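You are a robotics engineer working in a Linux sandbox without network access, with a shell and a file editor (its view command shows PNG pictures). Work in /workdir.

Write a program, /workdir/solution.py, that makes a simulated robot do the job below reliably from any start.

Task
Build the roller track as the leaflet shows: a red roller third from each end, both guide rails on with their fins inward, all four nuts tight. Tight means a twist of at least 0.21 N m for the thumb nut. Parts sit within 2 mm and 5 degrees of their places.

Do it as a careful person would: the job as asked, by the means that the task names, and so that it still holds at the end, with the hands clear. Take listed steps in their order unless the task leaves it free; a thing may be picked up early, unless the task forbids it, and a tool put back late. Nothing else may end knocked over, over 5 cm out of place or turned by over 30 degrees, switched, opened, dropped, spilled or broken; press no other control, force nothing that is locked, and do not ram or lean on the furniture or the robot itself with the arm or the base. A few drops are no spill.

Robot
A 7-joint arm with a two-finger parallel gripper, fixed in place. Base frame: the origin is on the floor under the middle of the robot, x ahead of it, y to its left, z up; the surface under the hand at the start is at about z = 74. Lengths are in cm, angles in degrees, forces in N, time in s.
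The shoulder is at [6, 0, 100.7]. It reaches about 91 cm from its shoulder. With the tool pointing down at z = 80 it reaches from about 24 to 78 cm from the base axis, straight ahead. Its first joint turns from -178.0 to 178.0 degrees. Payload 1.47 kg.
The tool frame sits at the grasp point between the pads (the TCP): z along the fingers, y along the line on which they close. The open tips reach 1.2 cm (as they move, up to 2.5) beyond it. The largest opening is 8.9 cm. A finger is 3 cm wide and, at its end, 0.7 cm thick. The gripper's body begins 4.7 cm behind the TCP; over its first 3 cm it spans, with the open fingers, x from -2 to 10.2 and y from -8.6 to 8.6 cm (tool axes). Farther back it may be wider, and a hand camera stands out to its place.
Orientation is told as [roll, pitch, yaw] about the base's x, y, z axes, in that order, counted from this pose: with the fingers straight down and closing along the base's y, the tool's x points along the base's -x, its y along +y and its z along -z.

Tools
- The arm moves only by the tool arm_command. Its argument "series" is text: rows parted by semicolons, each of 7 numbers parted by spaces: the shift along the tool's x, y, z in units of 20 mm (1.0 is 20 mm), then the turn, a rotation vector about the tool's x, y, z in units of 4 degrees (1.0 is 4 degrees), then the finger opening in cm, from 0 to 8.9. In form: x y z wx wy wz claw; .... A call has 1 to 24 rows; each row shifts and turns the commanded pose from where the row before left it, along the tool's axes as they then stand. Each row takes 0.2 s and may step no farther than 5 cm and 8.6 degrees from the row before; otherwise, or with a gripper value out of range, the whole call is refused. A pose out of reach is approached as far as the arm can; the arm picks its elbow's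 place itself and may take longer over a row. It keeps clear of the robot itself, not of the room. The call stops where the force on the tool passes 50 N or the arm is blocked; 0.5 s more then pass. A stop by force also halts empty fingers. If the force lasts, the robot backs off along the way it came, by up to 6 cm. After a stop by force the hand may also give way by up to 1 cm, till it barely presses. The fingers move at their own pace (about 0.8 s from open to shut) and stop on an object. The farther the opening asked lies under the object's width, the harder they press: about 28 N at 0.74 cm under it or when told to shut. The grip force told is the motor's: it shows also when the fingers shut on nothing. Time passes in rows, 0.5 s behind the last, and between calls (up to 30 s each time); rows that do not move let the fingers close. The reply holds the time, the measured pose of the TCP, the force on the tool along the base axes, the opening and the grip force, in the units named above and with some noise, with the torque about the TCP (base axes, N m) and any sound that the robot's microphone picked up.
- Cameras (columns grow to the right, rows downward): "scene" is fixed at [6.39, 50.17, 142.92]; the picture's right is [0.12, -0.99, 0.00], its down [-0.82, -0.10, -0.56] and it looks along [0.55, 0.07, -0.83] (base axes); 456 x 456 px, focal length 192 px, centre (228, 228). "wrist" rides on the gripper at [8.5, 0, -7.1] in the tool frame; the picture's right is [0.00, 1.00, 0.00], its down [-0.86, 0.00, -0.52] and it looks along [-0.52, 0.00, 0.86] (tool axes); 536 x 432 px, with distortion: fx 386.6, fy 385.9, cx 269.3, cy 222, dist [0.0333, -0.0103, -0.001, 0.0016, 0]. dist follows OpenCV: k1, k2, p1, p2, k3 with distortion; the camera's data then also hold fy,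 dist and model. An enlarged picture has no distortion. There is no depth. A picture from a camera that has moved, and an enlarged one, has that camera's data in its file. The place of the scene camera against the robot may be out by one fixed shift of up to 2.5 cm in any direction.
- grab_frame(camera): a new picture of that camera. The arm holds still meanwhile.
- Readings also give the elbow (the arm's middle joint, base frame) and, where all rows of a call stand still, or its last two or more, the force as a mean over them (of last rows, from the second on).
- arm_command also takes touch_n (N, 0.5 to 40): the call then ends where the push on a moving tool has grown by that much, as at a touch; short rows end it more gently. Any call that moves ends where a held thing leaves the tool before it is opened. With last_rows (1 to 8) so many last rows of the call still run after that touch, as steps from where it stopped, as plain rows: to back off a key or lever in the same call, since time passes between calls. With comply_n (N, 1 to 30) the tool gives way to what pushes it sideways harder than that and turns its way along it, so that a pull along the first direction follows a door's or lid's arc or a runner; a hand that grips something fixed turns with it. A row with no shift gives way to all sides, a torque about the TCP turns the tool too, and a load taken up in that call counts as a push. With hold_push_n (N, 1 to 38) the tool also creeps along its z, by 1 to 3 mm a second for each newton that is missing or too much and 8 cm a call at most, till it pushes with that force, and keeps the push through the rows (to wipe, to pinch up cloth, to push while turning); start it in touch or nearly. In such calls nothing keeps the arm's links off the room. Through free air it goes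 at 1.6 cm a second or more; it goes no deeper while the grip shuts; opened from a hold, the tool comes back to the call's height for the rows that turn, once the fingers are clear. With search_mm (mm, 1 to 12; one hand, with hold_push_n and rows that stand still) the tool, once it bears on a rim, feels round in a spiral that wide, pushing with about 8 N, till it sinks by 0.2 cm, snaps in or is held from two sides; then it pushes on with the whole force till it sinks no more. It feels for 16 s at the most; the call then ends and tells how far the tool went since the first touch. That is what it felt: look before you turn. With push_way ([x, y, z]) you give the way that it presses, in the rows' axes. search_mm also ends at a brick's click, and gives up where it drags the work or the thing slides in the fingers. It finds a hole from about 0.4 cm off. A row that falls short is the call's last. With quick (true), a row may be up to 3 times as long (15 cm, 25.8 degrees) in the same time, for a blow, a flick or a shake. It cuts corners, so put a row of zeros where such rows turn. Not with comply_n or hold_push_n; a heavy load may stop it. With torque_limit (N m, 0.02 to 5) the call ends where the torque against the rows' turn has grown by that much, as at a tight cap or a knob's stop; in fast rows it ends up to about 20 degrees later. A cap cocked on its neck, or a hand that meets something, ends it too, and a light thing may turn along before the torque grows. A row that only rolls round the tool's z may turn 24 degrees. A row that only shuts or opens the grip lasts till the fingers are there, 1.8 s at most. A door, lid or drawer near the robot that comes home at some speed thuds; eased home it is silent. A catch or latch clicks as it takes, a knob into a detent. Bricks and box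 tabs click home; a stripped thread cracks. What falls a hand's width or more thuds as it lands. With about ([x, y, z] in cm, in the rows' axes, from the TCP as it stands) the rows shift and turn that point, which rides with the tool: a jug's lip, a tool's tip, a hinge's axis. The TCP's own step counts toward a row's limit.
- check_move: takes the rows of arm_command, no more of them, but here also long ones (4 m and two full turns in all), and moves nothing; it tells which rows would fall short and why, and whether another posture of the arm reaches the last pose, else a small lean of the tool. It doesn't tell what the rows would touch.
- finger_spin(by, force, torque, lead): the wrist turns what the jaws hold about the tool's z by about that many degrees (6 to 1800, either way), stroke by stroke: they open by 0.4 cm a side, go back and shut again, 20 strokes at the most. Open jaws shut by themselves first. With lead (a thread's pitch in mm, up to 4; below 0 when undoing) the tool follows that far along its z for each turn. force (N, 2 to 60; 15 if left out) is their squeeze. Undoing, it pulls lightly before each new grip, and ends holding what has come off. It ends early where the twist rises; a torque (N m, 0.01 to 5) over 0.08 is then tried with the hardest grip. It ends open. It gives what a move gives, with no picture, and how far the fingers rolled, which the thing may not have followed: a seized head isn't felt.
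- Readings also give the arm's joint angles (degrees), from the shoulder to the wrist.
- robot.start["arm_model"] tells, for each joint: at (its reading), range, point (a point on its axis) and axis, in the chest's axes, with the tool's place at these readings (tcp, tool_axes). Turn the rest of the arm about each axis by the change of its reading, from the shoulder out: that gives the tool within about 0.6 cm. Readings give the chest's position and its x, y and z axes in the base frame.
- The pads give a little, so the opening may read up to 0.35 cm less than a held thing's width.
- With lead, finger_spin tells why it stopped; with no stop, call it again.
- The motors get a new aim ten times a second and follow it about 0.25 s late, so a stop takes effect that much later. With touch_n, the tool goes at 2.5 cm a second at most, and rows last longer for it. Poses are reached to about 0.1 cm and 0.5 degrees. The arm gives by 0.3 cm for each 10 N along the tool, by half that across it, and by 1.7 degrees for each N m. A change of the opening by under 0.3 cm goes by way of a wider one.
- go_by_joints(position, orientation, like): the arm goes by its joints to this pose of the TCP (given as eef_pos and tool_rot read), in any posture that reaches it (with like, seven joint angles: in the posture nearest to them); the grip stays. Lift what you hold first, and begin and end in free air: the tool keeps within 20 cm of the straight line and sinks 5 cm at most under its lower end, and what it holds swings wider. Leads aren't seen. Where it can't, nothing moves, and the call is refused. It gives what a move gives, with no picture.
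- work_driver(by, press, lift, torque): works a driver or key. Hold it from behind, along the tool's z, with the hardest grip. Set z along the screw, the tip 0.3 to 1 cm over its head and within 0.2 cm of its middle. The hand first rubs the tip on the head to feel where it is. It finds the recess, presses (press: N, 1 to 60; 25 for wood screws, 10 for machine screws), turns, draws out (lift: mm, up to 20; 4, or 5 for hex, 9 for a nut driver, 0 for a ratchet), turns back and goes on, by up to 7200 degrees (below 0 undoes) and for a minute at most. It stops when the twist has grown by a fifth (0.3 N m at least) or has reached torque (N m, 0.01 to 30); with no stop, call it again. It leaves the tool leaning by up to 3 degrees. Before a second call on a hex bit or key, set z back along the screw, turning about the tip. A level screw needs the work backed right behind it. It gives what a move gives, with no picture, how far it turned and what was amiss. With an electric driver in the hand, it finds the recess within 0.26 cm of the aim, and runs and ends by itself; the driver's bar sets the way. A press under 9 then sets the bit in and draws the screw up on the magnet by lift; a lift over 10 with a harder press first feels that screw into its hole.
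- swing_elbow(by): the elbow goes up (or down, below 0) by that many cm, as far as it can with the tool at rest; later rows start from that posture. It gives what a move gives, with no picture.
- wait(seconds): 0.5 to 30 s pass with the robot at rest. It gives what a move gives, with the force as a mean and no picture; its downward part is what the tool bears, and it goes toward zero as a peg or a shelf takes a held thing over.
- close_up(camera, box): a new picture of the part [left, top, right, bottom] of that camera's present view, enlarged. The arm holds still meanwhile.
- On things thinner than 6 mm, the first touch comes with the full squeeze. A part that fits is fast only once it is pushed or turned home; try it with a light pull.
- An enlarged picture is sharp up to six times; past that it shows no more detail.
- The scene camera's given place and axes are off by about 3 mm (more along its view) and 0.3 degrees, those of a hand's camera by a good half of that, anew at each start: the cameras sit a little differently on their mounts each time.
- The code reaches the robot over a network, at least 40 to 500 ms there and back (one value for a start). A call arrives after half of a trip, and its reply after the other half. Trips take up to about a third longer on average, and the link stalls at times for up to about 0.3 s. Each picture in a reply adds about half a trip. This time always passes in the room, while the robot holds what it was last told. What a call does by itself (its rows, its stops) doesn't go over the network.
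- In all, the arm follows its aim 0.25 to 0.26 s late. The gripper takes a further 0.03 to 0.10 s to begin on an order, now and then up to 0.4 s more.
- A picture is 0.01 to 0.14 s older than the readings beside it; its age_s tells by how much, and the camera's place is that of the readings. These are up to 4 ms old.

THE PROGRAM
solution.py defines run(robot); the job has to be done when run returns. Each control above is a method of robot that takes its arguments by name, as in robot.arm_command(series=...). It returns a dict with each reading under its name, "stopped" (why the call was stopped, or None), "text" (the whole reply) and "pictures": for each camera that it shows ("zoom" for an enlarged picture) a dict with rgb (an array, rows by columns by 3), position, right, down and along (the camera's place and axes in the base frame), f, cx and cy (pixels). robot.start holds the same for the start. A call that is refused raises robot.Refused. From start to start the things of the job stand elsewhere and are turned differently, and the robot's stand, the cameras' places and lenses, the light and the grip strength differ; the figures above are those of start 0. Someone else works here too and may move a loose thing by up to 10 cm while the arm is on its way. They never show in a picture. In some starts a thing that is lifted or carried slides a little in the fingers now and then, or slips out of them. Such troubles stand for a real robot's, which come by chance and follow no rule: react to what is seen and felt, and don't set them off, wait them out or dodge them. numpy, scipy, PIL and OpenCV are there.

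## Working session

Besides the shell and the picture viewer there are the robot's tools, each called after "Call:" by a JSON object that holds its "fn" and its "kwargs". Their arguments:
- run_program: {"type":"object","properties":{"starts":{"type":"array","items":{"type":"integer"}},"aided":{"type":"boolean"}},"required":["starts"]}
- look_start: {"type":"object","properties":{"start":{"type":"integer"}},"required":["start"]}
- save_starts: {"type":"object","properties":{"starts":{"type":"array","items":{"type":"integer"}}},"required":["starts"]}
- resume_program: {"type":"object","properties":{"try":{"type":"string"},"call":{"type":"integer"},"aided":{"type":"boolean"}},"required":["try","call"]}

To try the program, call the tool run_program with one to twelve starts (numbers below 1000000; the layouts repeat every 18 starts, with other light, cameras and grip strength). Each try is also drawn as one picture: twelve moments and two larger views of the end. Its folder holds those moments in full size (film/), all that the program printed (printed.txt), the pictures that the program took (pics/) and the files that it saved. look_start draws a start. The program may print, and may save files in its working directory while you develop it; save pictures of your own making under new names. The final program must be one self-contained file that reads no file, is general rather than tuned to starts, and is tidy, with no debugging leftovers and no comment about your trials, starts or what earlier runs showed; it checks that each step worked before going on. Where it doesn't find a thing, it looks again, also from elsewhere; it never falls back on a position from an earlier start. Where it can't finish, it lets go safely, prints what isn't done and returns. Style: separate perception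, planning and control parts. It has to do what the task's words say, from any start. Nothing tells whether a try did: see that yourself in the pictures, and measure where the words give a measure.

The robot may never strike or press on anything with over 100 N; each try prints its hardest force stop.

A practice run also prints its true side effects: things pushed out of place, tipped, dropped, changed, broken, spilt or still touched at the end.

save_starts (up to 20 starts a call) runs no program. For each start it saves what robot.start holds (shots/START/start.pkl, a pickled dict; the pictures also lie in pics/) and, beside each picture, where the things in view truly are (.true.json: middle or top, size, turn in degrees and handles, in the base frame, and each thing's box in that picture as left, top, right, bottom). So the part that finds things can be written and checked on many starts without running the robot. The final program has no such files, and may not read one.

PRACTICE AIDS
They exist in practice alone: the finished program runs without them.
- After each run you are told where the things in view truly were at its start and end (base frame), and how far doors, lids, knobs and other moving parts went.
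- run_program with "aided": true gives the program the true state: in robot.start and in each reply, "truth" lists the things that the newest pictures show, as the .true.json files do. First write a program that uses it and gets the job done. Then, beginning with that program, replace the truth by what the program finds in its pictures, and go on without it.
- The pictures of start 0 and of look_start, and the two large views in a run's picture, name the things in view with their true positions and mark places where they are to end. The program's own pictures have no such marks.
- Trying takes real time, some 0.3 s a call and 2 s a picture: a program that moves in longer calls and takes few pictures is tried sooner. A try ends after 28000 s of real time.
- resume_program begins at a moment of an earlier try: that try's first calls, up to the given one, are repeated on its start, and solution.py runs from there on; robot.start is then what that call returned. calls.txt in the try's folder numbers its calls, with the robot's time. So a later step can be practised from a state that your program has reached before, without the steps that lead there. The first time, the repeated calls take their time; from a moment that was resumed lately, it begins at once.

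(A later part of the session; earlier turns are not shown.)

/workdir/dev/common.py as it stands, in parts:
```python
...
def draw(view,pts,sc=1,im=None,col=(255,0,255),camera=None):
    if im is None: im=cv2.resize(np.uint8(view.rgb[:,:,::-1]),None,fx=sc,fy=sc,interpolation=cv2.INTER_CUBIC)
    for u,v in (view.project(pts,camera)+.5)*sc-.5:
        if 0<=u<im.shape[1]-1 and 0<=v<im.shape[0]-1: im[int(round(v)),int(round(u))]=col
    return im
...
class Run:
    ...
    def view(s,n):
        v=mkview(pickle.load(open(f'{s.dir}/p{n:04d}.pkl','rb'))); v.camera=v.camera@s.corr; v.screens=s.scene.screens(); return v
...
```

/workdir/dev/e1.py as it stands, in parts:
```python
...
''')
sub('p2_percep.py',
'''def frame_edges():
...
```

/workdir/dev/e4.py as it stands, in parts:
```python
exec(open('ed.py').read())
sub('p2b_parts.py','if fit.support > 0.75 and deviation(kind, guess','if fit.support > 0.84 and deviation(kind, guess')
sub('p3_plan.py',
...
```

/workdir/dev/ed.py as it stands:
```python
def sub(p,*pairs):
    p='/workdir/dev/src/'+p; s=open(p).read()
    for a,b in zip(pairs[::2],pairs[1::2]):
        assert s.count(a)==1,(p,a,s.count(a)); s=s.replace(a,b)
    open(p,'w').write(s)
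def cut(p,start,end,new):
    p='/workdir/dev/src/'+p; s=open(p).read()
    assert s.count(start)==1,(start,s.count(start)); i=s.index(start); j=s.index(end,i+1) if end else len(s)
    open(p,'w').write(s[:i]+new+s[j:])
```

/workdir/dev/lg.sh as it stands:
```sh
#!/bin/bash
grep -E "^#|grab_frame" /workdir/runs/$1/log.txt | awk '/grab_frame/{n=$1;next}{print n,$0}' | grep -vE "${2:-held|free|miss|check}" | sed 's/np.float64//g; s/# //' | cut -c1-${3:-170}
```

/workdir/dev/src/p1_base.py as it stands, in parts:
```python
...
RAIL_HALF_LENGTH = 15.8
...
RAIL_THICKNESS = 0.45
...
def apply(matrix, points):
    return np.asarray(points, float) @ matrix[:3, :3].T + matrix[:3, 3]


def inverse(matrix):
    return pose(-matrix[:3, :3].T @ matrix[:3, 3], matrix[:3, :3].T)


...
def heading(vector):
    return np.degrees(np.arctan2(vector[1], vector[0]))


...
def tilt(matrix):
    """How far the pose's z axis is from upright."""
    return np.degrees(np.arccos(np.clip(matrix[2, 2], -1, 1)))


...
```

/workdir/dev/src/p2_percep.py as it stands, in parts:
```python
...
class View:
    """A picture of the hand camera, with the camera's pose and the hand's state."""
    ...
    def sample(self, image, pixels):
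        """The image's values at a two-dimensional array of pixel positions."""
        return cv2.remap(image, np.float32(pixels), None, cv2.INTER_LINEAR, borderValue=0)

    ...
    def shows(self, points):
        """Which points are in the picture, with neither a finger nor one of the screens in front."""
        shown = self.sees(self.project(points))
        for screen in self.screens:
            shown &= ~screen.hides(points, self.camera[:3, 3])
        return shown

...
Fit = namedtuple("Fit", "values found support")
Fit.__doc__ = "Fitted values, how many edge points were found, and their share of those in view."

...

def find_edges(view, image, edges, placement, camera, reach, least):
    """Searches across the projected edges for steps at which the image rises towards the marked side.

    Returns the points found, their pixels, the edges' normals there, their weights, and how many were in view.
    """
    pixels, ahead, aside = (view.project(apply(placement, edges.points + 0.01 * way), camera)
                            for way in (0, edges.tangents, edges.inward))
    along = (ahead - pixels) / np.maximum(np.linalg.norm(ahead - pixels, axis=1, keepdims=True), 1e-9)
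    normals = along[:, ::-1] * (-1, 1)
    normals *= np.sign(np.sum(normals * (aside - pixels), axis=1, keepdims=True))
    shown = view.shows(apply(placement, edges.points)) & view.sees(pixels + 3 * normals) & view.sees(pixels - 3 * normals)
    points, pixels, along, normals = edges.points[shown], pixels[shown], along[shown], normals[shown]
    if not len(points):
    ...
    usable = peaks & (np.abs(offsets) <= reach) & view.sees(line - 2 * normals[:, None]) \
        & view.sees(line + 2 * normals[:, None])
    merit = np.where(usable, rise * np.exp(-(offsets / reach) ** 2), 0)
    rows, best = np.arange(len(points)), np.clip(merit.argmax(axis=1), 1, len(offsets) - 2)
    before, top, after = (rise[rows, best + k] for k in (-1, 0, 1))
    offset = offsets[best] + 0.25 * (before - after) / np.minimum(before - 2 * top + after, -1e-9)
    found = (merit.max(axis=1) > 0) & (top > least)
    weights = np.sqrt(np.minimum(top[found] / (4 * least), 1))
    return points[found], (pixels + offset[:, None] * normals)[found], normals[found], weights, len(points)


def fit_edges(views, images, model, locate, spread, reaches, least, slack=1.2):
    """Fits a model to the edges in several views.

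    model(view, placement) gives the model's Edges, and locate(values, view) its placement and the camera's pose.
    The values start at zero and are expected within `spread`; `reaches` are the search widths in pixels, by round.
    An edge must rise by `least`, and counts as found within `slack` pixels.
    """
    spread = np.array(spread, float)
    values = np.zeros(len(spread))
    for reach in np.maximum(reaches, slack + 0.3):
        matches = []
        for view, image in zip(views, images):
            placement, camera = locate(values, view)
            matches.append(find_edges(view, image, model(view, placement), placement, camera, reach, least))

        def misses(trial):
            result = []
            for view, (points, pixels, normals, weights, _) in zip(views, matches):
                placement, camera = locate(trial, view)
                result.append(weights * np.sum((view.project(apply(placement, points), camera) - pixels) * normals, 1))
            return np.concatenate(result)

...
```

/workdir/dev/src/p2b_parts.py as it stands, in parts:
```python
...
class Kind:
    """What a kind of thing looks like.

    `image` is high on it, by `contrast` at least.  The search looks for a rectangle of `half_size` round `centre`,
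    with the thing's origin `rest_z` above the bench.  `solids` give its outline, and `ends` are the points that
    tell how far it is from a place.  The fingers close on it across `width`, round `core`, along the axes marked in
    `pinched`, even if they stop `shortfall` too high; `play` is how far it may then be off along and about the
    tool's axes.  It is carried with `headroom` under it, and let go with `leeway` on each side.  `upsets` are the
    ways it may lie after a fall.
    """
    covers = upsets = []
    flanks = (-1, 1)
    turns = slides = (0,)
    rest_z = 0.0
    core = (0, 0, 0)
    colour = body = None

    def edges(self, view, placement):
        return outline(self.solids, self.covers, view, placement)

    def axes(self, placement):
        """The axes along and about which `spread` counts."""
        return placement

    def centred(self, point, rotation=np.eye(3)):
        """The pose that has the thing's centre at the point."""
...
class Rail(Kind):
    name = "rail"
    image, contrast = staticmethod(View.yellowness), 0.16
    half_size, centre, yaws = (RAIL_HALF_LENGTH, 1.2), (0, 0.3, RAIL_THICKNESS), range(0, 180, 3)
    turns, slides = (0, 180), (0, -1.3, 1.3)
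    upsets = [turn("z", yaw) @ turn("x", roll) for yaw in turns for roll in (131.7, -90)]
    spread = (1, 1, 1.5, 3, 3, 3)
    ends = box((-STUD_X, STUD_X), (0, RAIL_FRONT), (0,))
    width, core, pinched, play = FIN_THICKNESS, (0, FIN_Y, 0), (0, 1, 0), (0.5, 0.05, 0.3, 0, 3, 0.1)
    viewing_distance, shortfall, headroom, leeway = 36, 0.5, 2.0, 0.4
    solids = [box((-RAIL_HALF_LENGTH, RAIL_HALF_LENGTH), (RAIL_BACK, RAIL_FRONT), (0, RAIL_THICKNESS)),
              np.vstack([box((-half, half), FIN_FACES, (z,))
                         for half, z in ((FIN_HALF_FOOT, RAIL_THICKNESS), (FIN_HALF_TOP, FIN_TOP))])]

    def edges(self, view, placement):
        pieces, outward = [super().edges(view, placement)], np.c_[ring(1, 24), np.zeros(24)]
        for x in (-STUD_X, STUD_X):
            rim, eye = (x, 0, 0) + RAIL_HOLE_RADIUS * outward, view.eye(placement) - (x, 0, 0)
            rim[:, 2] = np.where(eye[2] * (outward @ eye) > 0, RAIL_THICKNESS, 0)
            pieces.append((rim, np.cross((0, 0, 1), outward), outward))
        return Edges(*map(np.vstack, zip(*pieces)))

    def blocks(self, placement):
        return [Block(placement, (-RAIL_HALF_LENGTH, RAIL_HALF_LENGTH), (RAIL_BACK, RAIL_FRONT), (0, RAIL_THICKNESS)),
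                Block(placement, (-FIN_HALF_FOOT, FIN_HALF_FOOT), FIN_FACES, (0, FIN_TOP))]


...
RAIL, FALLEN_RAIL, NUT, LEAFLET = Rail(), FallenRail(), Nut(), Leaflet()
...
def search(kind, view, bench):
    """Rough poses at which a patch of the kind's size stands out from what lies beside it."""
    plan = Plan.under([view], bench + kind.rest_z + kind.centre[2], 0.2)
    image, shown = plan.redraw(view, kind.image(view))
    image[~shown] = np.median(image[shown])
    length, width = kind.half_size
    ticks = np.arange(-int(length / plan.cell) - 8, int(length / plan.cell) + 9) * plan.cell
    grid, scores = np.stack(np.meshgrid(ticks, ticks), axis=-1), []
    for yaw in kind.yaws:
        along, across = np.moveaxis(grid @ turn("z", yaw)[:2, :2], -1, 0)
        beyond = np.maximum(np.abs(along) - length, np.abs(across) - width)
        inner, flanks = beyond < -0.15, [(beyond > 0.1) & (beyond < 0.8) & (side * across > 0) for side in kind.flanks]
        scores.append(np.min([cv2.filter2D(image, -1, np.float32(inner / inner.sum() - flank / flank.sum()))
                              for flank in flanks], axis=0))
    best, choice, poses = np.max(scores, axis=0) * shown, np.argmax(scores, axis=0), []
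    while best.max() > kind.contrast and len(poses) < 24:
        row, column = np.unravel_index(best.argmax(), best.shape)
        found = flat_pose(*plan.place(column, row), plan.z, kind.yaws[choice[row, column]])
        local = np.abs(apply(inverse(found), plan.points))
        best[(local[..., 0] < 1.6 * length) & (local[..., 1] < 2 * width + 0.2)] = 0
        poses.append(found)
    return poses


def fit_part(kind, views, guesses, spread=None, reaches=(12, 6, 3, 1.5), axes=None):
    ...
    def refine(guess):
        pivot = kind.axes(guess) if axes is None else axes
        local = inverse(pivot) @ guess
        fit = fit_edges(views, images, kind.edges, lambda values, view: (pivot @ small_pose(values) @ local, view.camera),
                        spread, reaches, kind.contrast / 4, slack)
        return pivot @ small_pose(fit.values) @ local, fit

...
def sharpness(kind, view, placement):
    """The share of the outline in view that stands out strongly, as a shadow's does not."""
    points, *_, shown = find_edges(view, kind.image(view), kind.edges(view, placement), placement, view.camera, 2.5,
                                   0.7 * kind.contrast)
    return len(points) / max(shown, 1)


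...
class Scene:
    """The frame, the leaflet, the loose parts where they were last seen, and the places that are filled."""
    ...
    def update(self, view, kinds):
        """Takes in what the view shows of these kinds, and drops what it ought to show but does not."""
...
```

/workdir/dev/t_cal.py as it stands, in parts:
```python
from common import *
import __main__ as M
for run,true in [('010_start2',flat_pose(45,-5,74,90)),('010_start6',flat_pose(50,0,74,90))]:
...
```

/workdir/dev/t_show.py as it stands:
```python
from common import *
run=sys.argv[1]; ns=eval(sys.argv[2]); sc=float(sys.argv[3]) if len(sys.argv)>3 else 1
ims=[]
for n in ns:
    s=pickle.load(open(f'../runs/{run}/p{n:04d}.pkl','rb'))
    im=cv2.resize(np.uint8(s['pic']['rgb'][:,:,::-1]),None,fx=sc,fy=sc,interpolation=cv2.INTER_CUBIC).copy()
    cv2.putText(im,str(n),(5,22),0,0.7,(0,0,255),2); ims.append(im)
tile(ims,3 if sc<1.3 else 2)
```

View /workdir/runs/020_start31/film.png

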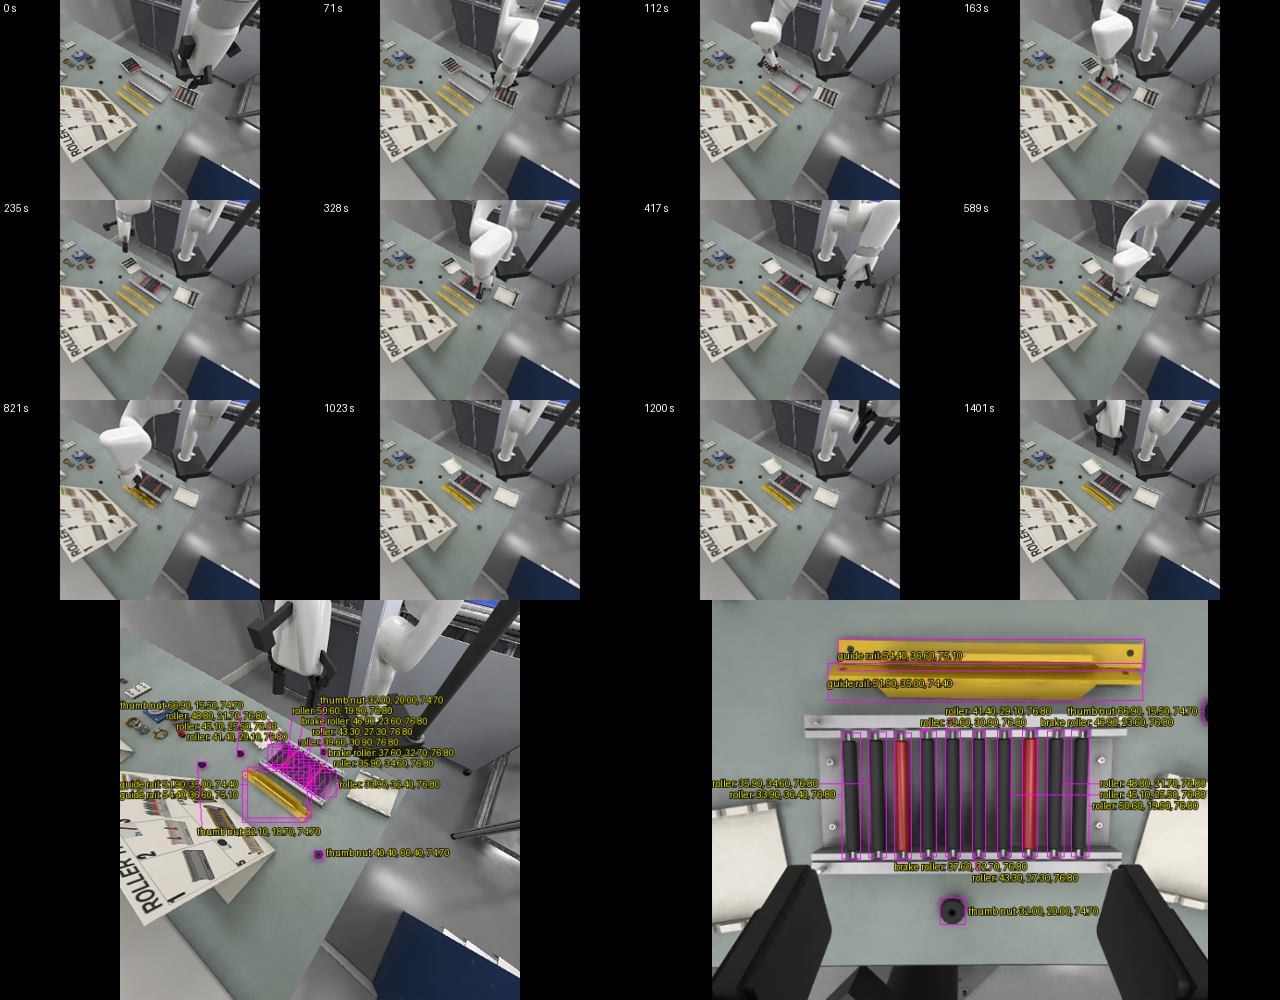

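```bash
cd /workdir/dev; python3 t_show.py 020_start31 '[321,340,362,367,375,403]'; sed -n '/^328 grab/,/^342 /p' ../runs/020_start31/log.txt | cut -c1-150; ./lg.sh 020_start25 'held|free|miss|check|outlined|height' 200 | grep -A14 -E "DROP" | grep -vE "^--" | head -120
```

```text
328 grab_frame {'camera': 'wrist'} 
# refit [57.604, 40.061, 74.103] tilt 2.941 dev 0.153
# grasp [64.052, 35.204, 77.157] tw -76.047 lean 0.0 1.9 0.357 None
329 arm_co 24  t 719.9 [64.08, 35.35, 84.47] [0.1, -0.1, 135.0] F [0.0, 0.6, -0.2] T [-0.03, 0.03, 0.04] g 1.94 0.1 J [46, 53, -25, 62, 22, 69, 67]  {
330 arm_co 1  t 720.9 [64.06, 35.35, 84.47] [0.1, -0.1, 135.0] F [0.1, -0.1, -0.2] T [-0.02, 0.02, 0.0] g 1.94 0.1 J [46, 53, -25, 62, 21, 69, 67]  {'
331 arm_co 4  t 722.4 [64.01, 35.13, 79.03] [0.1, -0.1, 135.0] F [-0.1, 0.8, 0.2] T [-0.01, -0.05, 0.01] g 1.94 0.0 J [45, 56, -24, 66, 22, 63, 66]  
332 arm_co 5 {'touch_n': 4} t 724.1 [64.02, 35.24, 77.26] [0.2, -0.1, 135.0] F [0.0, 0.9, -0.4] T [0.0, 0.0, 0.02] g 1.94 0.1 J [45, 58, -24, 65, 23, 
333 arm_co 1  t 725.5 [64.02, 35.24, 77.3] [0.2, -0.1, 135.1] F [-0.7, -0.3, 0.0] T [0.0, 0.0, 0.01] g 0.69 25.5 J [45, 58, -24, 65, 23, 61, 66]  {'me
334 arm_co 9  t 728.1 [58.14, 30.33, 84.28] [0.3, -0.1, 135.0] F [0.6, 0.1, -2.6] T [-0.05, -0.13, 0.01] g 0.69 26.0 J [53, 37, -29, 92, 20, 58, 63]  
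# DROP rail 6 16 [1.802, 11.635, 6.986]
335 arm_co 2  t 729.3 [55.13, 27.98, 84.27] [0.1, 0.0, 135.0] F [-1.0, -0.7, 0.6] T [-0.01, 0.0, -0.04] g 1.84 0.1 J [56, 30, -31, 103, 18, 53, 62]  
336 arm_co 1  t 730.6 [55.13, 27.91, 84.25] [0.2, -0.1, 135.0] F [0.5, 0.8, 0.1] T [0.0, 0.02, 0.02] g 0.04 20.4 J [56, 30, -31, 103, 18, 53, 62]  {'m
# SETBACK the part slipped out of the fingers
# ===== near guide rail 1
337 arm_co 15  t 734.4 [37.76, 23.43, 103.73] [-0.1, 22.1, -143.6] F [0.3, 0.2, -0.1] T [0.01, 0.0, 0.03] g 8.88 0.0 J [68, -37, -26, 142, -23, 52, 18
338 grab_frame {'camera': 'wrist'} 
339 arm_co 8  t 739.2 [49.38, 33.43, 100.51] [0.0, 22.0, -142.7] F [-0.1, -0.4, 0.2] T [-0.01, -0.01, 0.03] g 8.88 0.1 J [77, -2, -39, 120, -2, 40, 2]
340 grab_frame {'camera': 'wrist'} 
# hint [48.722, 32.748, 73.957] 1.0 [([51.6, 34.8, 74.9], 0.78)]
341 arm_co 5  t 743.5 [51.52, 34.94, 100.61] [-0.1, 22.0, -142.7] F [-0.1, 0.3, 0.3] T [0.02, -0.04, 0.01] g 8.88 0.1 J [76, 5, -39, 114, 5, 41, -3]  
342 grab_frame {'camera': 'wrist'} 
69 DROP red roller 6 10 [13.716, -2.287, 6.91]
69 SETBACK the part slipped out of the fingers
69 ===== red roller in slot 8 1
89 grasp [57.975, 24.77, 78.786] tw 19.002 lean 19.197 2.4 0.022 None
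105 ===== black roller in slot 5 0
113 covering [-15.08, -8.0, 3.856] 0.486 -368.5
115 hint [45.541, 47.655, 75.629] 0.399 [([47.9, 48.1, 75.6], 0.46)]
117 hint [27.754, 46.187, 75.629] 0.942 [([27.8, 46.2, 75.6], 0.97), ([22.2, 54.4, 75.6], 0.98), ([25.9, 48.9, 75.6], 0.96), ([24.1, 51.6, 75.6], 0.91)]
119 refit [27.812, 46.185, 75.616] tilt 0.469 dev 0.06
119 grasp [27.813, 46.186, 77.529] tw -30.511 lean 0.0 1.9 1.155 None
132 ===== black roller in slot 6 0
134 hint [63.159, 15.247, 75.629] 0.948 [([67.8, 10.7, 75.6], 0.99), ([70.2, 8.3, 75.6], 0.98), ([63.1, 15.3, 75.6], 0.94), ([65.4, 13.0, 75.6], 0.96)]
136 refit [63.236, 15.318, 75.973] tilt 0.929 dev 0.435
141 refit [63.197, 15.279, 75.638] tilt 0.028 dev 0.011
141 grasp [63.196, 15.279, 77.529] tw 30.326 lean 0.0 1.9 1.508 None
302 DROP rail 9 14 [1.447, 2.408, 7.03]
302 SETBACK the part slipped out of the fingers
302 ===== near guide rail 1
316 hint [57.222, 41.124, 77.873] 0.628 [([54.8, 44.2, 74.3], 0.77)]
318 hint [54.76, 44.169, 74.302] 0.766 []
322 hint [56.378, 41.333, 79.496] 0.754 [([54.8, 44.2, 74.3], 0.77)]
324 hint [54.797, 44.17, 74.341] 0.768 [([54.8, 44.1, 74.3], 0.76)]
324 refit [54.854, 44.036, 74.3] tilt 4.603 dev 0.669
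329 refit [54.713, 44.136, 74.156] tilt 3.155 dev 0.162
329 moved
333 hint [56.359, 41.377, 79.5] 0.756 [([54.8, 44.2, 74.4], 0.76)]
335 hint [54.767, 44.181, 74.383] 0.756 [([54.9, 44.0, 74.3], 0.76)]
335 refit [54.929, 43.972, 74.291] tilt 4.874 dev 0.879
340 refit [54.761, 44.124, 74.156] tilt 3.068 dev 0.197
340 moved
379 DROP rail 8 13 [1.315, 0.998, 8.006]
379 SETBACK the part slipped out of the fingers
379 ===== near guide rail 2
392 hint [50.843, 35.325, 77.796] 1.0 [([55.2, 44.8, 74.0], 1.0), ([50.9, 35.3, 77.7], 1.0)]
394 refit [51.137, 35.283, 78.546] tilt 7.38 dev 5.356
399 refit [51.072, 35.228, 78.098] tilt 0.996 dev 4.1
399 grasp [56.937, 29.655, 81.278] tw -81.955 lean 0.996 1.9 0.415 None
417 ===== far guide rail 0
419 hint [55.24, 44.76, 74.029] 1.0 [([55.2, 44.7, 74.0], 0.99)]
421 refit [55.291, 44.671, 74.234] tilt 2.537 dev 0.25
421 grasp [49.213, 49.98, 77.229] tw 81.608 lean 0.0 1.3 1.925 None
421 DROP rail 3 5 [-1.56, 9.61, 7.246]
421 SETBACK the part slipped out of the fingers
421 ===== far guide rail 1
432 hint [54.299, 40.521, 74.029] 1.0 []
436 hint [56.501, 43.865, 74.029] 0.78 [([56.3, 43.6, 75.1], 0.86)]
438 refit [56.231, 43.613, 75.06] tilt 135.319 dev 2.715
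444 refit [56.233, 43.624, 75.088] tilt 135.139 dev 2.751
444 grasp [47.772, 54.055, 77.356] tw 80.425 lean 3.141 2.35 13.998 34
458 hint [49.111, 35.077, 78.375] 1.0 [([49.3, 35.1, 77.8], 1.0)]
460 refit [49.241, 35.136, 77.637] tilt 7.046 dev 3.655
466 refit [49.238, 35.132, 77.577] tilt 4.744 dev 3.578
466 grasp [42.857, 40.135, 80.816] tw 84.802 lean 4.744 1.9 0.524 None
466 DROP rail 5 6 [-0.244, 5.502, 7.159]
466 SETBACK the part slipped out of the fingers
466 ===== far guide rail 2
478 hint [54.296, 40.578, 74.029] 1.0 [([52.2, 38.0, 80.0], 0.73)]
480 hint [52.167, 37.983, 79.994] 0.73 [([51.1, 37.9, 77.3], 0.88)]
482 refit [51.526, 38.001, 79.028] tilt 92.403 dev 5.112
487 refit [51.605, 38.14, 79.143] tilt 89.516 dev 5.313
487 grasp [51.461, 37.988, 81.245] tw -75.581 lean 0.914 1.45 6.354 34
505 hint [48.874, 34.84, 78.873] 1.0 [([49.2, 35.9, 79.8], 0.97)]
507 refit [49.354, 35.647, 79.015] tilt 87.43 dev 5.162
512 refit [49.328, 35.679, 79.064] tilt 87.632 dev 5.137
512 grasp [49.436, 35.766, 81.171] tw -84.733 lean 2.4 1.45 6.452 34
526 hint [48.874, 34.84, 78.873] 1.0 [([49.5, 35.8, 79.8], 0.96)]
528 refit [49.608, 35.616, 79.056] tilt 87.153 dev 5.152
533 refit [49.582, 35.658, 79.002] tilt 87.054 dev 5.089
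658 DROP nut 3 8 [-22.964, 19.338, 3.349]
658 SETBACK the part slipped out of the fingers
658 ===== far left nut 1
673 hint [46.399, 64.429, 74.029] 1.0 [([46.4, 64.4, 74.0], 1.0)]
675 refit [46.43, 64.43, 74.049] nut [(0, (0.02), (0.96), (1.11)), (180, (0.43), (0.93), (1.02))]
675 grasp [46.61, 64.716, 76.992] tw 0.0 lean 15.0 3.9 4.875 15
687 hint [44.932, 56.322, 73.963] 1.0 [([45.0, 56.3, 74.0], 1.0)]
689 refit [45.034, 56.315, 74.028] nut [(0, (-0.0), (0.99), (1.16)), (180, (0.43), (0.97), (1.08))]
689 grasp [45.035, 56.315, 76.779] tw -40.0 lean 0.0 3.9 0.199 None
705 ===== far right nut 0
707 hint [73.819, 1.626, 74.029] 1.0 [([73.8, 1.6, 74.0], 1.0)]
709 refit [73.849, 1.63, 74.055] nut [(0, (0.03), (1.0), (1.21)), (180, (0.47), (0.95), (1.07))]
709 grasp [73.839, 1.628, 76.779] tw -0.0 lean 0.0 3.9 0.0 None
```

View /workdir/dev/v.png

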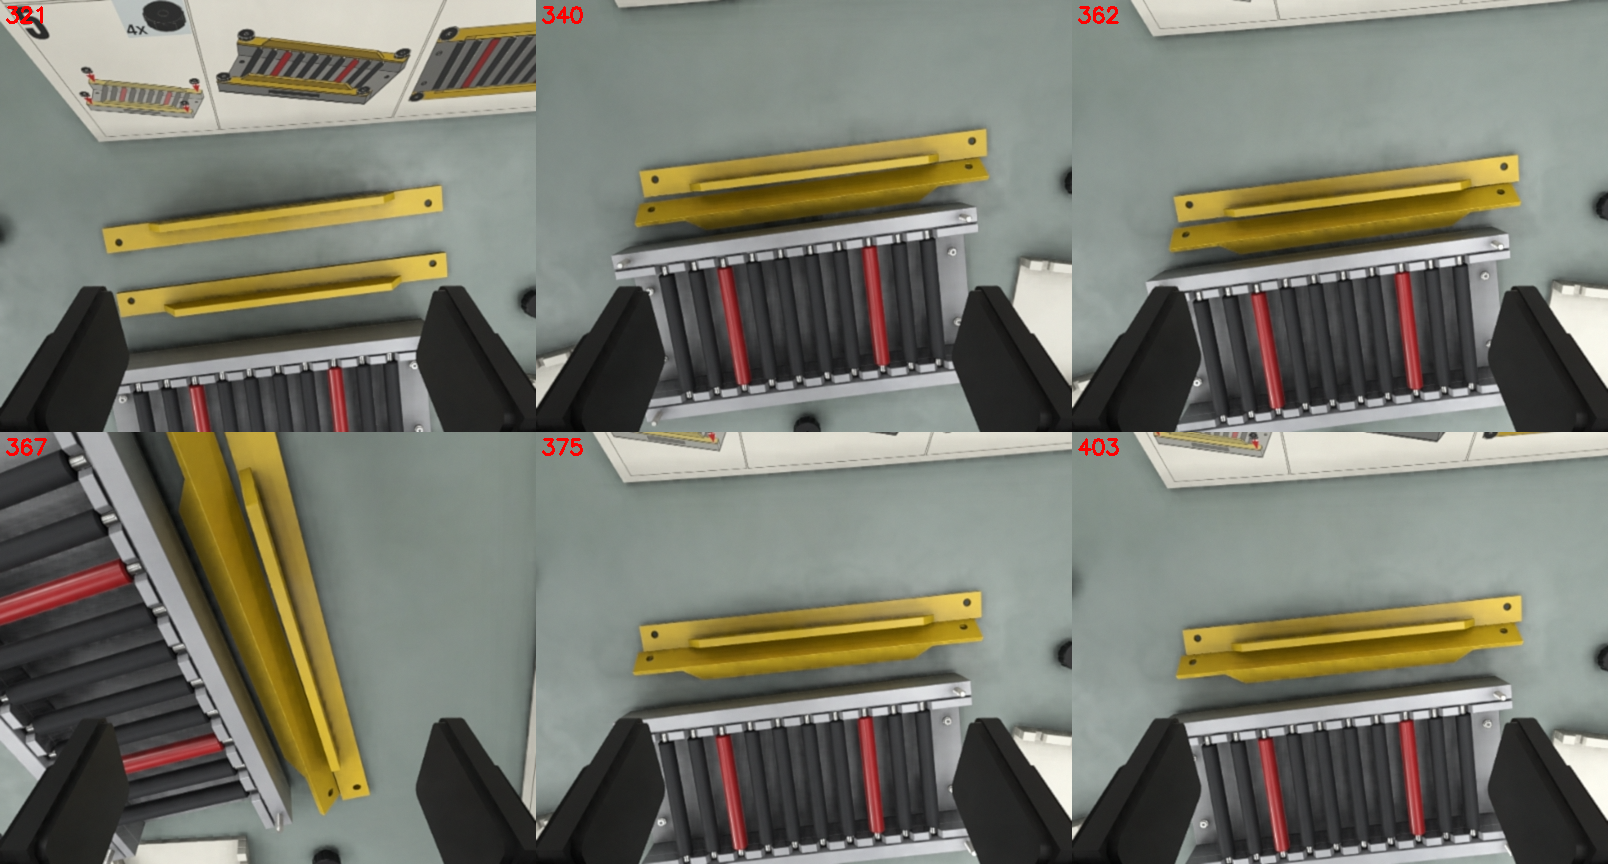

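```bash
cd /workdir/dev; python3 t_show.py 020_start25 '[316,324,329,480,487,505,512,526,533]'; sed -n '/^487 grab/,/^505 /p' ../runs/020_start25/log.txt | cut -c1-175;  sed -n '/^533 grab/,/^560 /p' ../runs/020_start25/log.txt | cut -c1-175
```

```text
487 grab_frame {'camera': 'wrist'} 
# refit [51.605, 38.14, 79.143] tilt 89.516 dev 5.313
# grasp [51.461, 37.988, 81.245] tw -75.581 lean 0.914 1.45 6.354 34
488 arm_co 24  t 1027.7 [51.3, 37.9, 87.29] [0.4, 1.0, 144.3] F [-0.4, -0.3, 0.1] T [-0.02, 0.01, 0.0] g 1.37 0.0 J [40, 28, 0, 94, -1, 57, 77]  {'mean force': [0.01, -0.07, -
489 arm_co 1  t 1028.5 [51.27, 37.91, 87.27] [0.4, 1.0, 144.3] F [-0.3, -0.4, 0.4] T [-0.02, 0.0, 0.02] g 1.37 0.2 J [40, 28, 0, 94, -1, 57, 77]  {'mean force': [0.25, -0.1, -
490 arm_co 3  t 1029.7 [51.27, 37.94, 83.32] [0.4, 1.0, 144.3] F [0.7, 0.1, 0.1] T [-0.01, -0.04, -0.01] g 1.37 0.0 J [40, 31, 0, 96, -2, 52, 77]  
491 arm_co 2  t 1030.7 [51.42, 38.0, 83.2] [0.4, 1.0, 144.3] F [0.7, 0.3, -0.4] T [-0.02, -0.01, 0.02] g 1.37 0.0 J [40, 32, 0, 96, -2, 52, 77]  
492 arm_co 5 {'touch_n': 4} t 1032.3 [51.43, 38.02, 81.23] [0.5, 1.0, 144.3] F [0.1, 0.4, 0.4] T [0.02, -0.02, 0.01] g 1.37 0.0 J [40, 34, 0, 97, -2, 50, 77]  
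493 arm_co 1  t 1033.4 [51.44, 38.03, 81.25] [0.4, 1.0, 144.3] F [-0.4, -0.5, 0.3] T [0.0, -0.02, 0.01] g 0.47 25.9 J [40, 34, 0, 97, -2, 50, 77]  {'mean force': [-0.17, 0.16,
494 arm_co 24  t 1039.1 [49.62, 36.01, 85.5] [17.7, 0.3, -128.4] F [0.2, 0.4, -1.6] T [0.04, 0.02, 0.01] g 0.47 25.6 J [37, 24, 9, 106, -28, 52, 11]  
495 arm_co 22  t 1044.1 [48.07, 34.06, 82.78] [34.3, 0.0, -45.0] F [0.7, 0.2, -2.3] T [0.0, 0.03, -0.02] g 0.47 26.0 J [24, 19, 3, 132, -69, -10, -37]  {'mean force': [0.17, 0
496 arm_co 2  t 1045.0 [48.04, 34.11, 82.11] [34.3, 0.0, -45.0] F [0.9, 0.4, -1.1] T [-0.01, 0.04, -0.01] g 0.47 25.3 J [33, 20, -6, 132, -67, -13, -37]  
497 arm_co 2  t 1046.0 [48.17, 34.17, 82.02] [34.3, 0.0, -45.0] F [0.4, 0.3, -1.8] T [-0.01, 0.01, 0.0] g 0.47 25.9 J [33, 20, -6, 131, -67, -13, -37]  
498 arm_co 12 {'touch_n': 3} t 1048.6 [48.01, 34.11, 80.75] [34.2, 0.3, -44.8] F [0.1, -0.8, -0.8] T [0.09, 0.1, -0.02] g 0.51 25.6 J [40, 23, -14, 132, -63, -16, -40] stopped
499 arm_co 1  t 1049.6 [48.13, 34.11, 80.79] [34.2, 0.3, -44.8] F [0.3, 0.2, 0.7] T [0.02, -0.01, -0.01] g 1.98 0.0 J [40, 23, -14, 132, -63, -16, -40]  {'mean force': [0.08, 
500 arm_co 8 {'touch_n': 8} t 1051.8 [46.06, 32.22, 81.97] [34.0, 0.1, -44.8] F [2.2, 0.8, 1.1] T [0.02, 0.03, 0.0] g 1.98 0.0 J [43, 17, -17, 138, -62, -17, -42]  
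501 arm_co 4  t 1053.3 [45.98, 32.07, 87.66] [33.7, 0.1, -44.8] F [0.0, -0.7, 0.5] T [0.0, 0.01, 0.01] g 1.98 0.2 J [-31, 12, 61, 142, -48, 0, -60]  
502 arm_co 14  t 1056.6 [47.59, 33.66, 103.44] [0.2, 24.7, -134.9] F [0.0, -1.9, -0.6] T [-0.01, 0.04, -0.02] g 1.98 0.0 J [-78, 13, 119, 121, -14, 41, 4]  
503 go_by_ 1 {'position': [47.492240192221566, 33.48923019463821, 103.41012815521026], 'orientation': [0.0, 24.999999999999996, -134.99215980147184], 'like': [np.float64(38.90
504 arm_co 5  t 1062.1 [49.28, 35.22, 105.06] [0.0, 22.1, -141.0] F [0.1, -0.6, 0.7] T [-0.01, 0.01, 0.0] g 8.86 0.2 J [46, -1, -7, 112, 0, 47, 0]  {'mean force': [0.42, -0.25
505 grab_frame {'camera': 'wrist'} 
533 grab_frame {'camera': 'wrist'} 
# refit [49.582, 35.658, 79.002] tilt 87.054 dev 5.089
# grasp [49.677, 35.728, 81.11] tw -84.49 lean 2.98 1.45 6.455 34
534 arm_co 24  t 1134.6 [49.73, 35.76, 87.05] [-2.6, -0.2, 134.5] F [-0.4, -0.6, 0.0] T [0.02, -0.01, -0.02] g 1.54 0.0 J [18, 24, 24, 105, -11, 51, 92]  
535 arm_co 2  t 1135.6 [49.72, 35.76, 87.06] [-2.6, -0.2, 134.6] F [0.3, -0.7, 0.4] T [-0.02, 0.01, -0.01] g 1.54 0.1 J [18, 24, 24, 105, -11, 51, 92]  {'mean force': [0.01, -
536 arm_co 3  t 1136.8 [49.66, 35.82, 83.04] [-2.6, -0.2, 134.6] F [-0.3, 0.5, 1.3] T [0.01, 0.01, -0.02] g 1.54 0.1 J [19, 27, 22, 107, -13, 46, 94]  
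537 arm_co 5 {'touch_n': 4} t 1138.4 [49.73, 35.73, 81.2] [-2.6, -0.2, 134.6] F [0.5, -0.1, 0.6] T [0.01, -0.03, -0.03] g 1.54 0.1 J [20, 29, 21, 108, -14, 43, 94]  
538 arm_co 1  t 1139.6 [49.73, 35.73, 81.21] [-2.6, -0.2, 134.6] F [-0.6, -0.5, 1.2] T [-0.05, 0.01, 0.01] g 0.51 25.5 J [20, 29, 21, 108, -14, 43, 94]  {'mean force': [-0.28,
539 arm_co 12  t 1142.6 [48.17, 34.05, 82.89] [-33.5, 0.3, 134.7] F [0.5, -0.7, -2.6] T [-0.01, 0.01, 0.01] g 0.51 26.1 J [23, 17, 12, 139, -19, -9, 98]  {'mean force': [-0.1,
540 arm_co 2  t 1143.6 [48.23, 34.01, 82.04] [-33.9, 0.5, 134.7] F [0.0, -1.1, -1.3] T [0.0, 0.02, 0.03] g 0.51 25.8 J [26, 18, 8, 139, -18, -11, 97]  
541 arm_co 12 {'touch_n': 3} t 1146.5 [48.12, 34.08, 80.76] [-34.1, 0.0, 134.9] F [0.6, -0.4, -1.1] T [0.07, 0.16, 0.09] g 0.51 25.6 J [27, 21, 7, 139, -18, -14, 97] stopped i
542 arm_co 1  t 1147.5 [48.21, 34.1, 80.82] [-33.7, 0.4, 134.9] F [0.5, 0.4, -0.3] T [0.0, 0.01, -0.04] g 2.02 0.2 J [28, 20, 7, 139, -18, -13, 96]  {'mean force': [0.15, 0.36
543 arm_co 8 {'touch_n': 8} t 1149.7 [46.17, 32.04, 81.95] [-34.1, 0.5, 134.9] F [1.7, 3.4, 1.6] T [0.01, -0.04, 0.03] g 1.92 0.1 J [25, 15, 8, 145, -18, -14, 97]  
544 arm_co 4  t 1151.1 [46.13, 32.07, 87.72] [-33.8, 0.5, 134.8] F [0.3, 0.7, -0.2] T [-0.02, -0.04, 0.01] g 1.99 0.1 J [-18, 7, 52, 145, -20, -2, 98]  
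545 arm_co 14  t 1154.5 [47.6, 33.68, 103.48] [0.5, 24.6, -134.9] F [0.8, -0.3, -0.5] T [0.03, 0.02, 0.02] g 1.99 0.1 J [-57, 31, 106, 119, -40, 50, 22]  
546 go_by_ 1 {'position': [47.492240192221566, 33.48923019463821, 103.41012815521026], 'orientation': [0.0, 24.999999999999996, -134.99215980147184], 'like': [np.float64(38.90
547 arm_co 5  t 1159.8 [49.05, 35.28, 104.9] [0.0, 21.8, -140.7] F [0.2, 0.3, 0.1] T [0.0, 0.02, -0.01] g 8.88 0.1 J [46, -1, -7, 112, 0, 47, 0]  {'mean force': [0.03, 0.14, -
548 grab_frame {'camera': 'wrist'} 
# hint [48.874, 34.84, 78.873] 1.0 [([48.2, 34.2, 77.6], 1.0)]
549 arm_co 15  t 1167.9 [54.31, 29.15, 86.79] [0.0, 0.1, 134.9] F [-0.7, 0.7, 0.1] T [-0.01, -0.01, -0.03] g 8.88 0.1 J [45, 24, -16, 102, 8, 54, 71]  {'mean force': [-0.03, -
550 grab_frame {'camera': 'wrist'} 
# refit [48.212, 34.143, 77.957] tilt 2.4 dev 4.065
551 arm_co 6  t 1169.9 [51.64, 31.47, 92.44] [-0.3, 0.0, 138.9] F [1.0, 0.0, -0.3] T [0.03, 0.0, -0.01] g 8.88 0.0 J [47, 18, -14, 101, 5, 61, 72]  {'mean force': [-0.32, -0.1
552 grab_frame {'camera': 'wrist'} 
553 arm_co 24  t 1175.4 [46.18, 38.4, 92.59] [0.2, 0.1, -60.8] F [-0.5, 0.0, -0.1] T [-0.03, -0.01, 0.01] g 8.88 0.0 J [34, 18, 11, 100, -4, 61, -73]  {'mean force': [-0.13, -
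554 arm_co 1  t 1176.2 [46.18, 38.4, 92.59] [0.2, 0.1, -60.9] F [-0.1, 0.5, -0.5] T [0.01, -0.04, 0.03] g 8.88 0.0 J [34, 18, 11, 100, -4, 61, -73]  {'mean force': [0.47, -0.0
555 grab_frame {'camera': 'wrist'} 
# refit [48.757, 34.663, 78.528] tilt 169.327 dev 5.666
# drag [47.713, 33.622, 81.302] [0.01, 1.5, 0.0]
556 arm_co 24  t 1186.5 [47.68, 33.56, 87.26] [-0.2, 0.2, 134.5] F [0.6, 0.5, 0.4] T [0.01, -0.03, -0.01] g 0.0 21.9 J [50, 18, -12, 110, 5, 52, 81]  
557 arm_co 2  t 1187.5 [47.67, 33.56, 87.27] [-0.2, 0.2, 134.6] F [0.3, 0.2, -0.3] T [0.0, -0.02, 0.02] g 0.0 22.0 J [50, 18, -12, 110, 5, 52, 81]  {'mean force': [-0.06, -0.3
558 arm_co 3  t 1188.7 [47.63, 33.75, 83.24] [-0.1, 0.2, 134.6] F [-0.2, -0.8, -0.5] T [-0.03, -0.02, 0.01] g 0.0 21.7 J [50, 22, -12, 112, 6, 46, 80]  
559 arm_co 2  t 1189.6 [47.73, 33.64, 83.35] [0.0, -0.3, 134.6] F [0.1, 0.0, 0.4] T [0.0, 0.02, 0.01] g 0.0 21.4 J [49, 22, -12, 111, 6, 47, 80]  
560 arm_co 13 {'touch_n': 3} t 1192.8 [47.74, 33.54, 81.02] [0.0, -0.3, 134.6] F [-0.1, -0.1, 0.3] T [-0.03, -0.01, 0.01] g 0.0 21.9 J [49, 25, -11, 112, 7, 44, 79]  
```

View /workdir/dev/v.png

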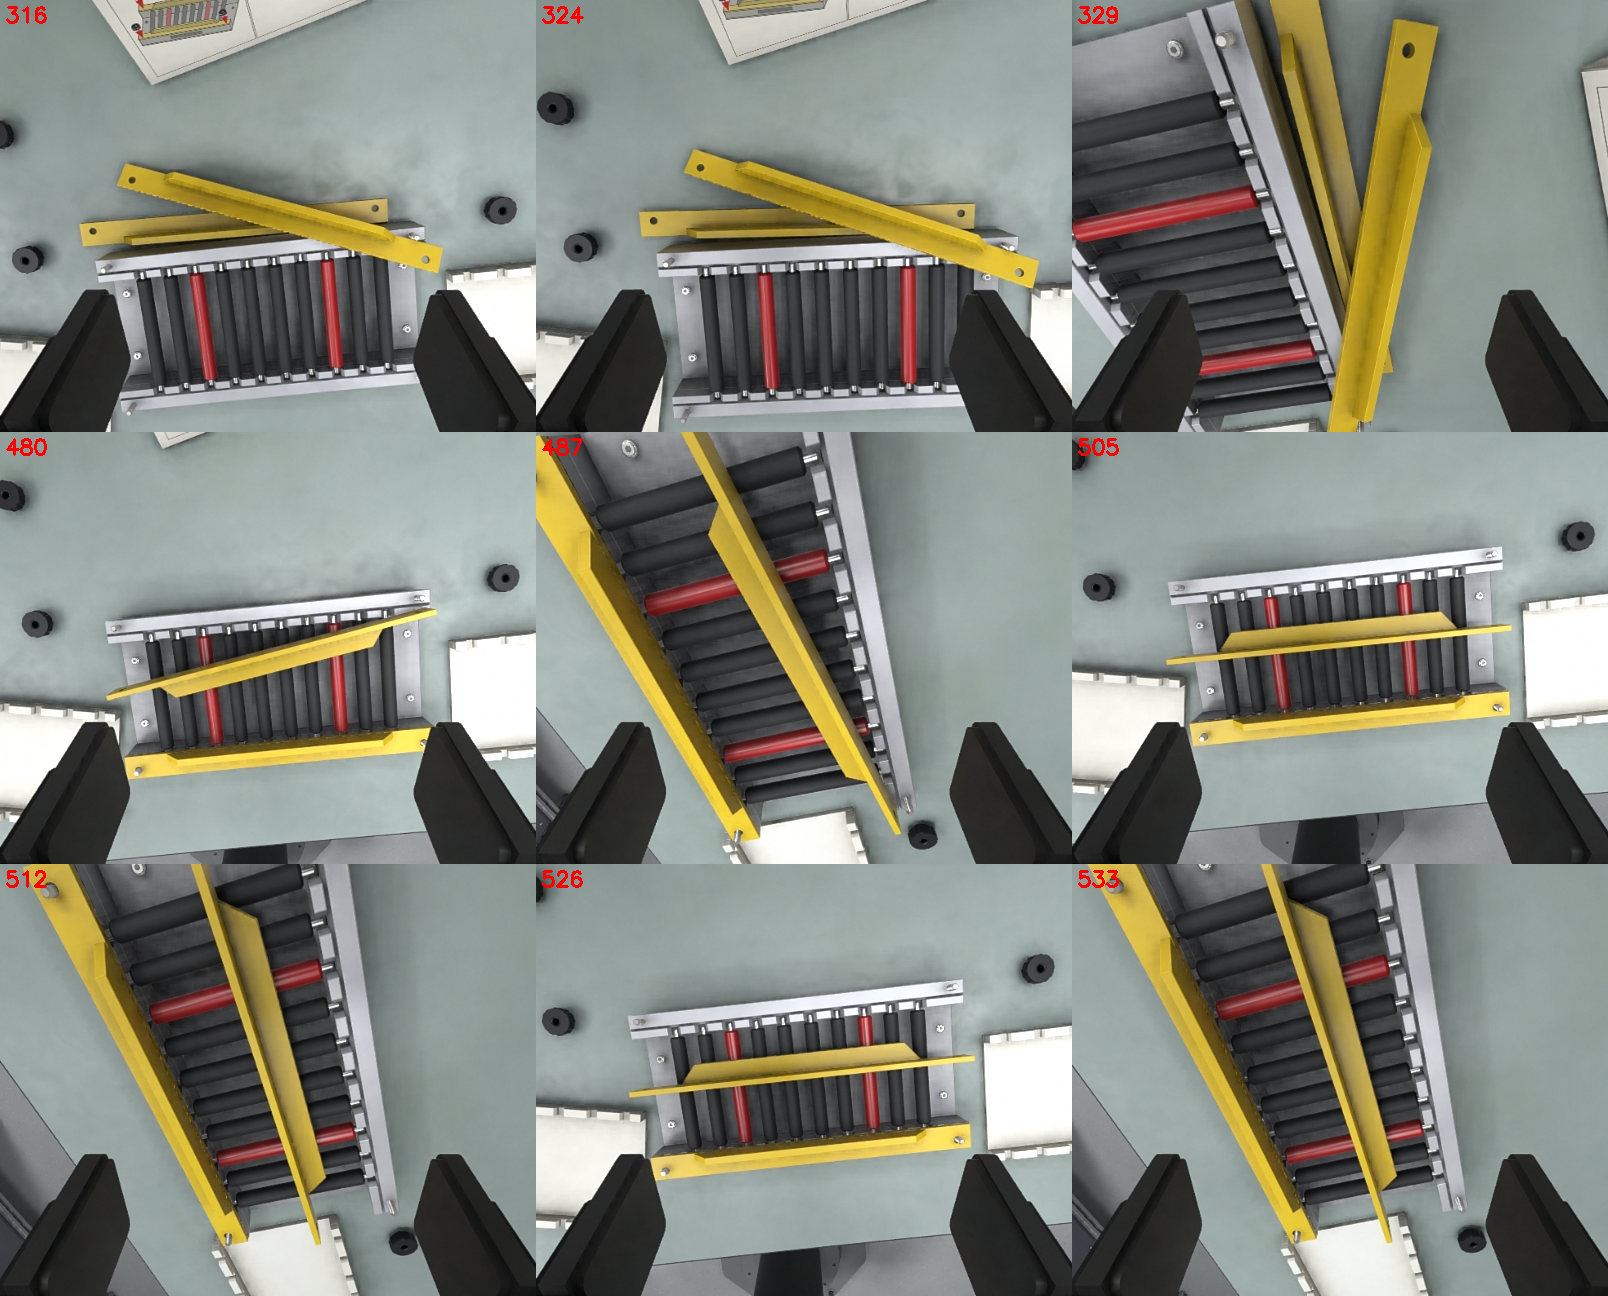

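```bash
cd /workdir/dev; cp -r src src_bak4; python3 - <<'E'
exec(open('ed.py').read())
# merged outlines
sub('p2_percep.py',
'def find_edges(view, image, edges, placement, camera, reach, least):','def find_edges(view, image, edges, placement, camera, reach, least, alike=np.inf):',
'''    Returns the points found, their pixels, the edges' normals there, their weights, and how many were in view.
''','''    Returns the points found, their pixels, the edges' normals there, their weights, and how many could be expected:
    those in view, but for some that border on more of the same stuff, which is where the image is above `alike`.
''',
'''    return points[found], (pixels + offset[:, None] * normals)[found], normals[found], weights, len(points)
''','''    merged = ~found & (view.sample(image, pixels[:, None] - [[2], [5], [9]] * normals[:, None]).min(axis=1) > alike)
    expected = max(np.sum(~merged), 0.62 * len(points))
    return points[found], (pixels + offset[:, None] * normals)[found], normals[found], weights, expected
''',
'def fit_edges(views, images, model, locate, spread, reaches, least, slack=1.2):','def fit_edges(views, images, model, locate, spread, reaches, least, slack=1.2, alike=np.inf):',
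'placement, camera, reach, least))','placement, camera, reach, least, alike))',
'their share of those in view.','their share of those expected.')
sub('p2b_parts.py',
'''    `image` is high on it, by `contrast` at least.  The search''','''    `image` is high on it, by `contrast` at least, and above `alike` on its kind alone.  The search''',
'''    colour = body = None
''','''    colour = body = None
    alike = np.inf
''',
'''    image, contrast = staticmethod(View.yellowness), 0.16
    half_size, centre, yaws = (RAIL_HALF_LENGTH, 1.2), (0, 0.3, RAIL_THICKNESS), range(0, 180, 3)
''','''    image, contrast, alike = staticmethod(View.yellowness), 0.16, 0.32
    half_size, centre, yaws = (RAIL_HALF_LENGTH, 1.2), (0, 0.3, RAIL_THICKNESS), range(0, 360, 3)
    flanks = (-1,)
''',
'(local[..., 1] < 2 * width + 0.2)','(local[..., 1] < width + 0.9)',
'spread, reaches, kind.contrast / 4, slack)','spread, reaches, kind.contrast / 4, slack, kind.alike)',
'''                                   0.7 * kind.contrast)''','''                                   0.7 * kind.contrast, kind.alike)''')
E
cat > t16.py <<'E'
from common import *
def show(run,ns,kind=RAIL):
    R=Run(run); L=inverse(R.frame); ims=[]
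    for n in ns:
        v=R.view(n); S=Scene(R.frame); t=time.time(); ro=search(kind,v,S.bench); S.update(v,[kind]); im=None
        print(run,n,len(ro),round(time.time()-t,1),[((L@p.pose)[:3,3].round(1).tolist(),round(heading((L@p.pose)[:3,0])),round(tilt(p.pose)),round(float(p.sureness),2)) for p in S.parts],flush=True)
        im=draw(v,np.zeros((0,3)))
        for p,c in zip(S.parts,[(255,0,255),(255,0,0),(0,0,255),(0,255,0)]):
            pts=apply(p.pose,kind.edges(v,p.pose).points); draw(v,pts[v.shows(pts)],1,im,c)
        ims.append(im)
    return ims
if __name__=='__main__':
    if sys.argv[1]=='a': show('020_start31',[321,340,342,362,375,403,431,449,367])
    else: show('020_start25',[316,318,322,324,329,432,436,480,548,550])
E
python3 t16.py a > o0.txt 2>&1 & python3 t16.py b > o1.txt 2>&1; wait; cat o0.txt o1.txt
```

```text
020_start31 321 3 2.6 [([2.4, 19.2, 0.0], 0, 0, 0.99), ([2.6, 13.4, 0.0], -180, 0, 0.93)]
020_start31 340 3 2.8 [([1.9, 11.3, 1.0], 0, 133, 1.0), ([2.6, 13.8, 0.0], 179, 0, 0.92)]
020_start31 342 3 2.8 [([1.9, 11.3, 1.0], 0, 134, 1.0), ([2.6, 13.8, 0.0], 179, 0, 0.94)]
020_start31 362 3 3.2 [([1.9, 11.3, 1.0], 0, 135, 0.99), ([2.6, 13.8, 0.0], 179, 0, 0.95)]
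020_start31 375 3 3.2 [([2.0, 12.7, 1.0], -1, 135, 0.92), ([2.6, 15.0, 0.0], 179, 0, 0.94)]
020_start31 403 3 3.4 [([2.0, 12.7, 1.0], -1, 135, 0.94), ([2.6, 14.9, 0.0], 179, 0, 0.97)]
020_start31 431 3 3.9 [([2.0, 12.7, 1.0], -1, 135, 0.96), ([2.6, 14.9, 0.0], 179, 0, 0.94)]
020_start31 449 3 3.6 [([2.0, 12.7, 1.0], -1, 135, 0.93), ([2.6, 14.9, 0.0], 179, 0, 0.95)]
020_start31 367 3 3.7 [([1.8, 11.2, 0.9], 0, 134, 0.85), ([2.6, 13.7, 0.0], 179, 0, 0.78)]
020_start25 316 5 5.4 [([-0.0, 10.3, 3.4], -20, 78, 0.69)]
020_start25 318 5 5.2 [([2.6, 9.1, 1.4], 160, 135, 0.63)]
020_start25 322 5 6.3 [([1.6, 10.1, 3.3], 160, 161, 0.93)]
020_start25 324 5 7.0 []
020_start25 329 4 5.2 [([4.9, 10.7, 4.8], -20, 137, 0.57), ([4.6, 7.8, 5.7], -19, 84, 0.52)]
020_start25 432 4 5.2 [([-0.2, -7.3, 3.6], 0, 0, 0.71), ([-0.9, 10.9, 1.1], 178, 135, 0.97)]
020_start25 436 3 3.7 [([-1.0, 10.9, 1.1], 178, 136, 0.94)]
020_start25 480 3 4.4 [([-0.6, 3.2, 3.2], -172, 90, 0.88), ([-1.3, -7.3, 3.6], 0, 0, 0.83)]
020_start25 548 2 2.8 [([-0.0, -7.4, 3.6], 0, 0, 0.92), ([-0.1, -1.5, 3.6], 0, 0, 1.0)]
020_start25 550 4 2.8 [([2.8, -7.4, 3.6], 0, 0, 0.71), ([-0.2, -9.1, 0.0], 0, 0, 0.45), ([3.0, -0.8, 3.6], 180, 0, 0.7)]
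```

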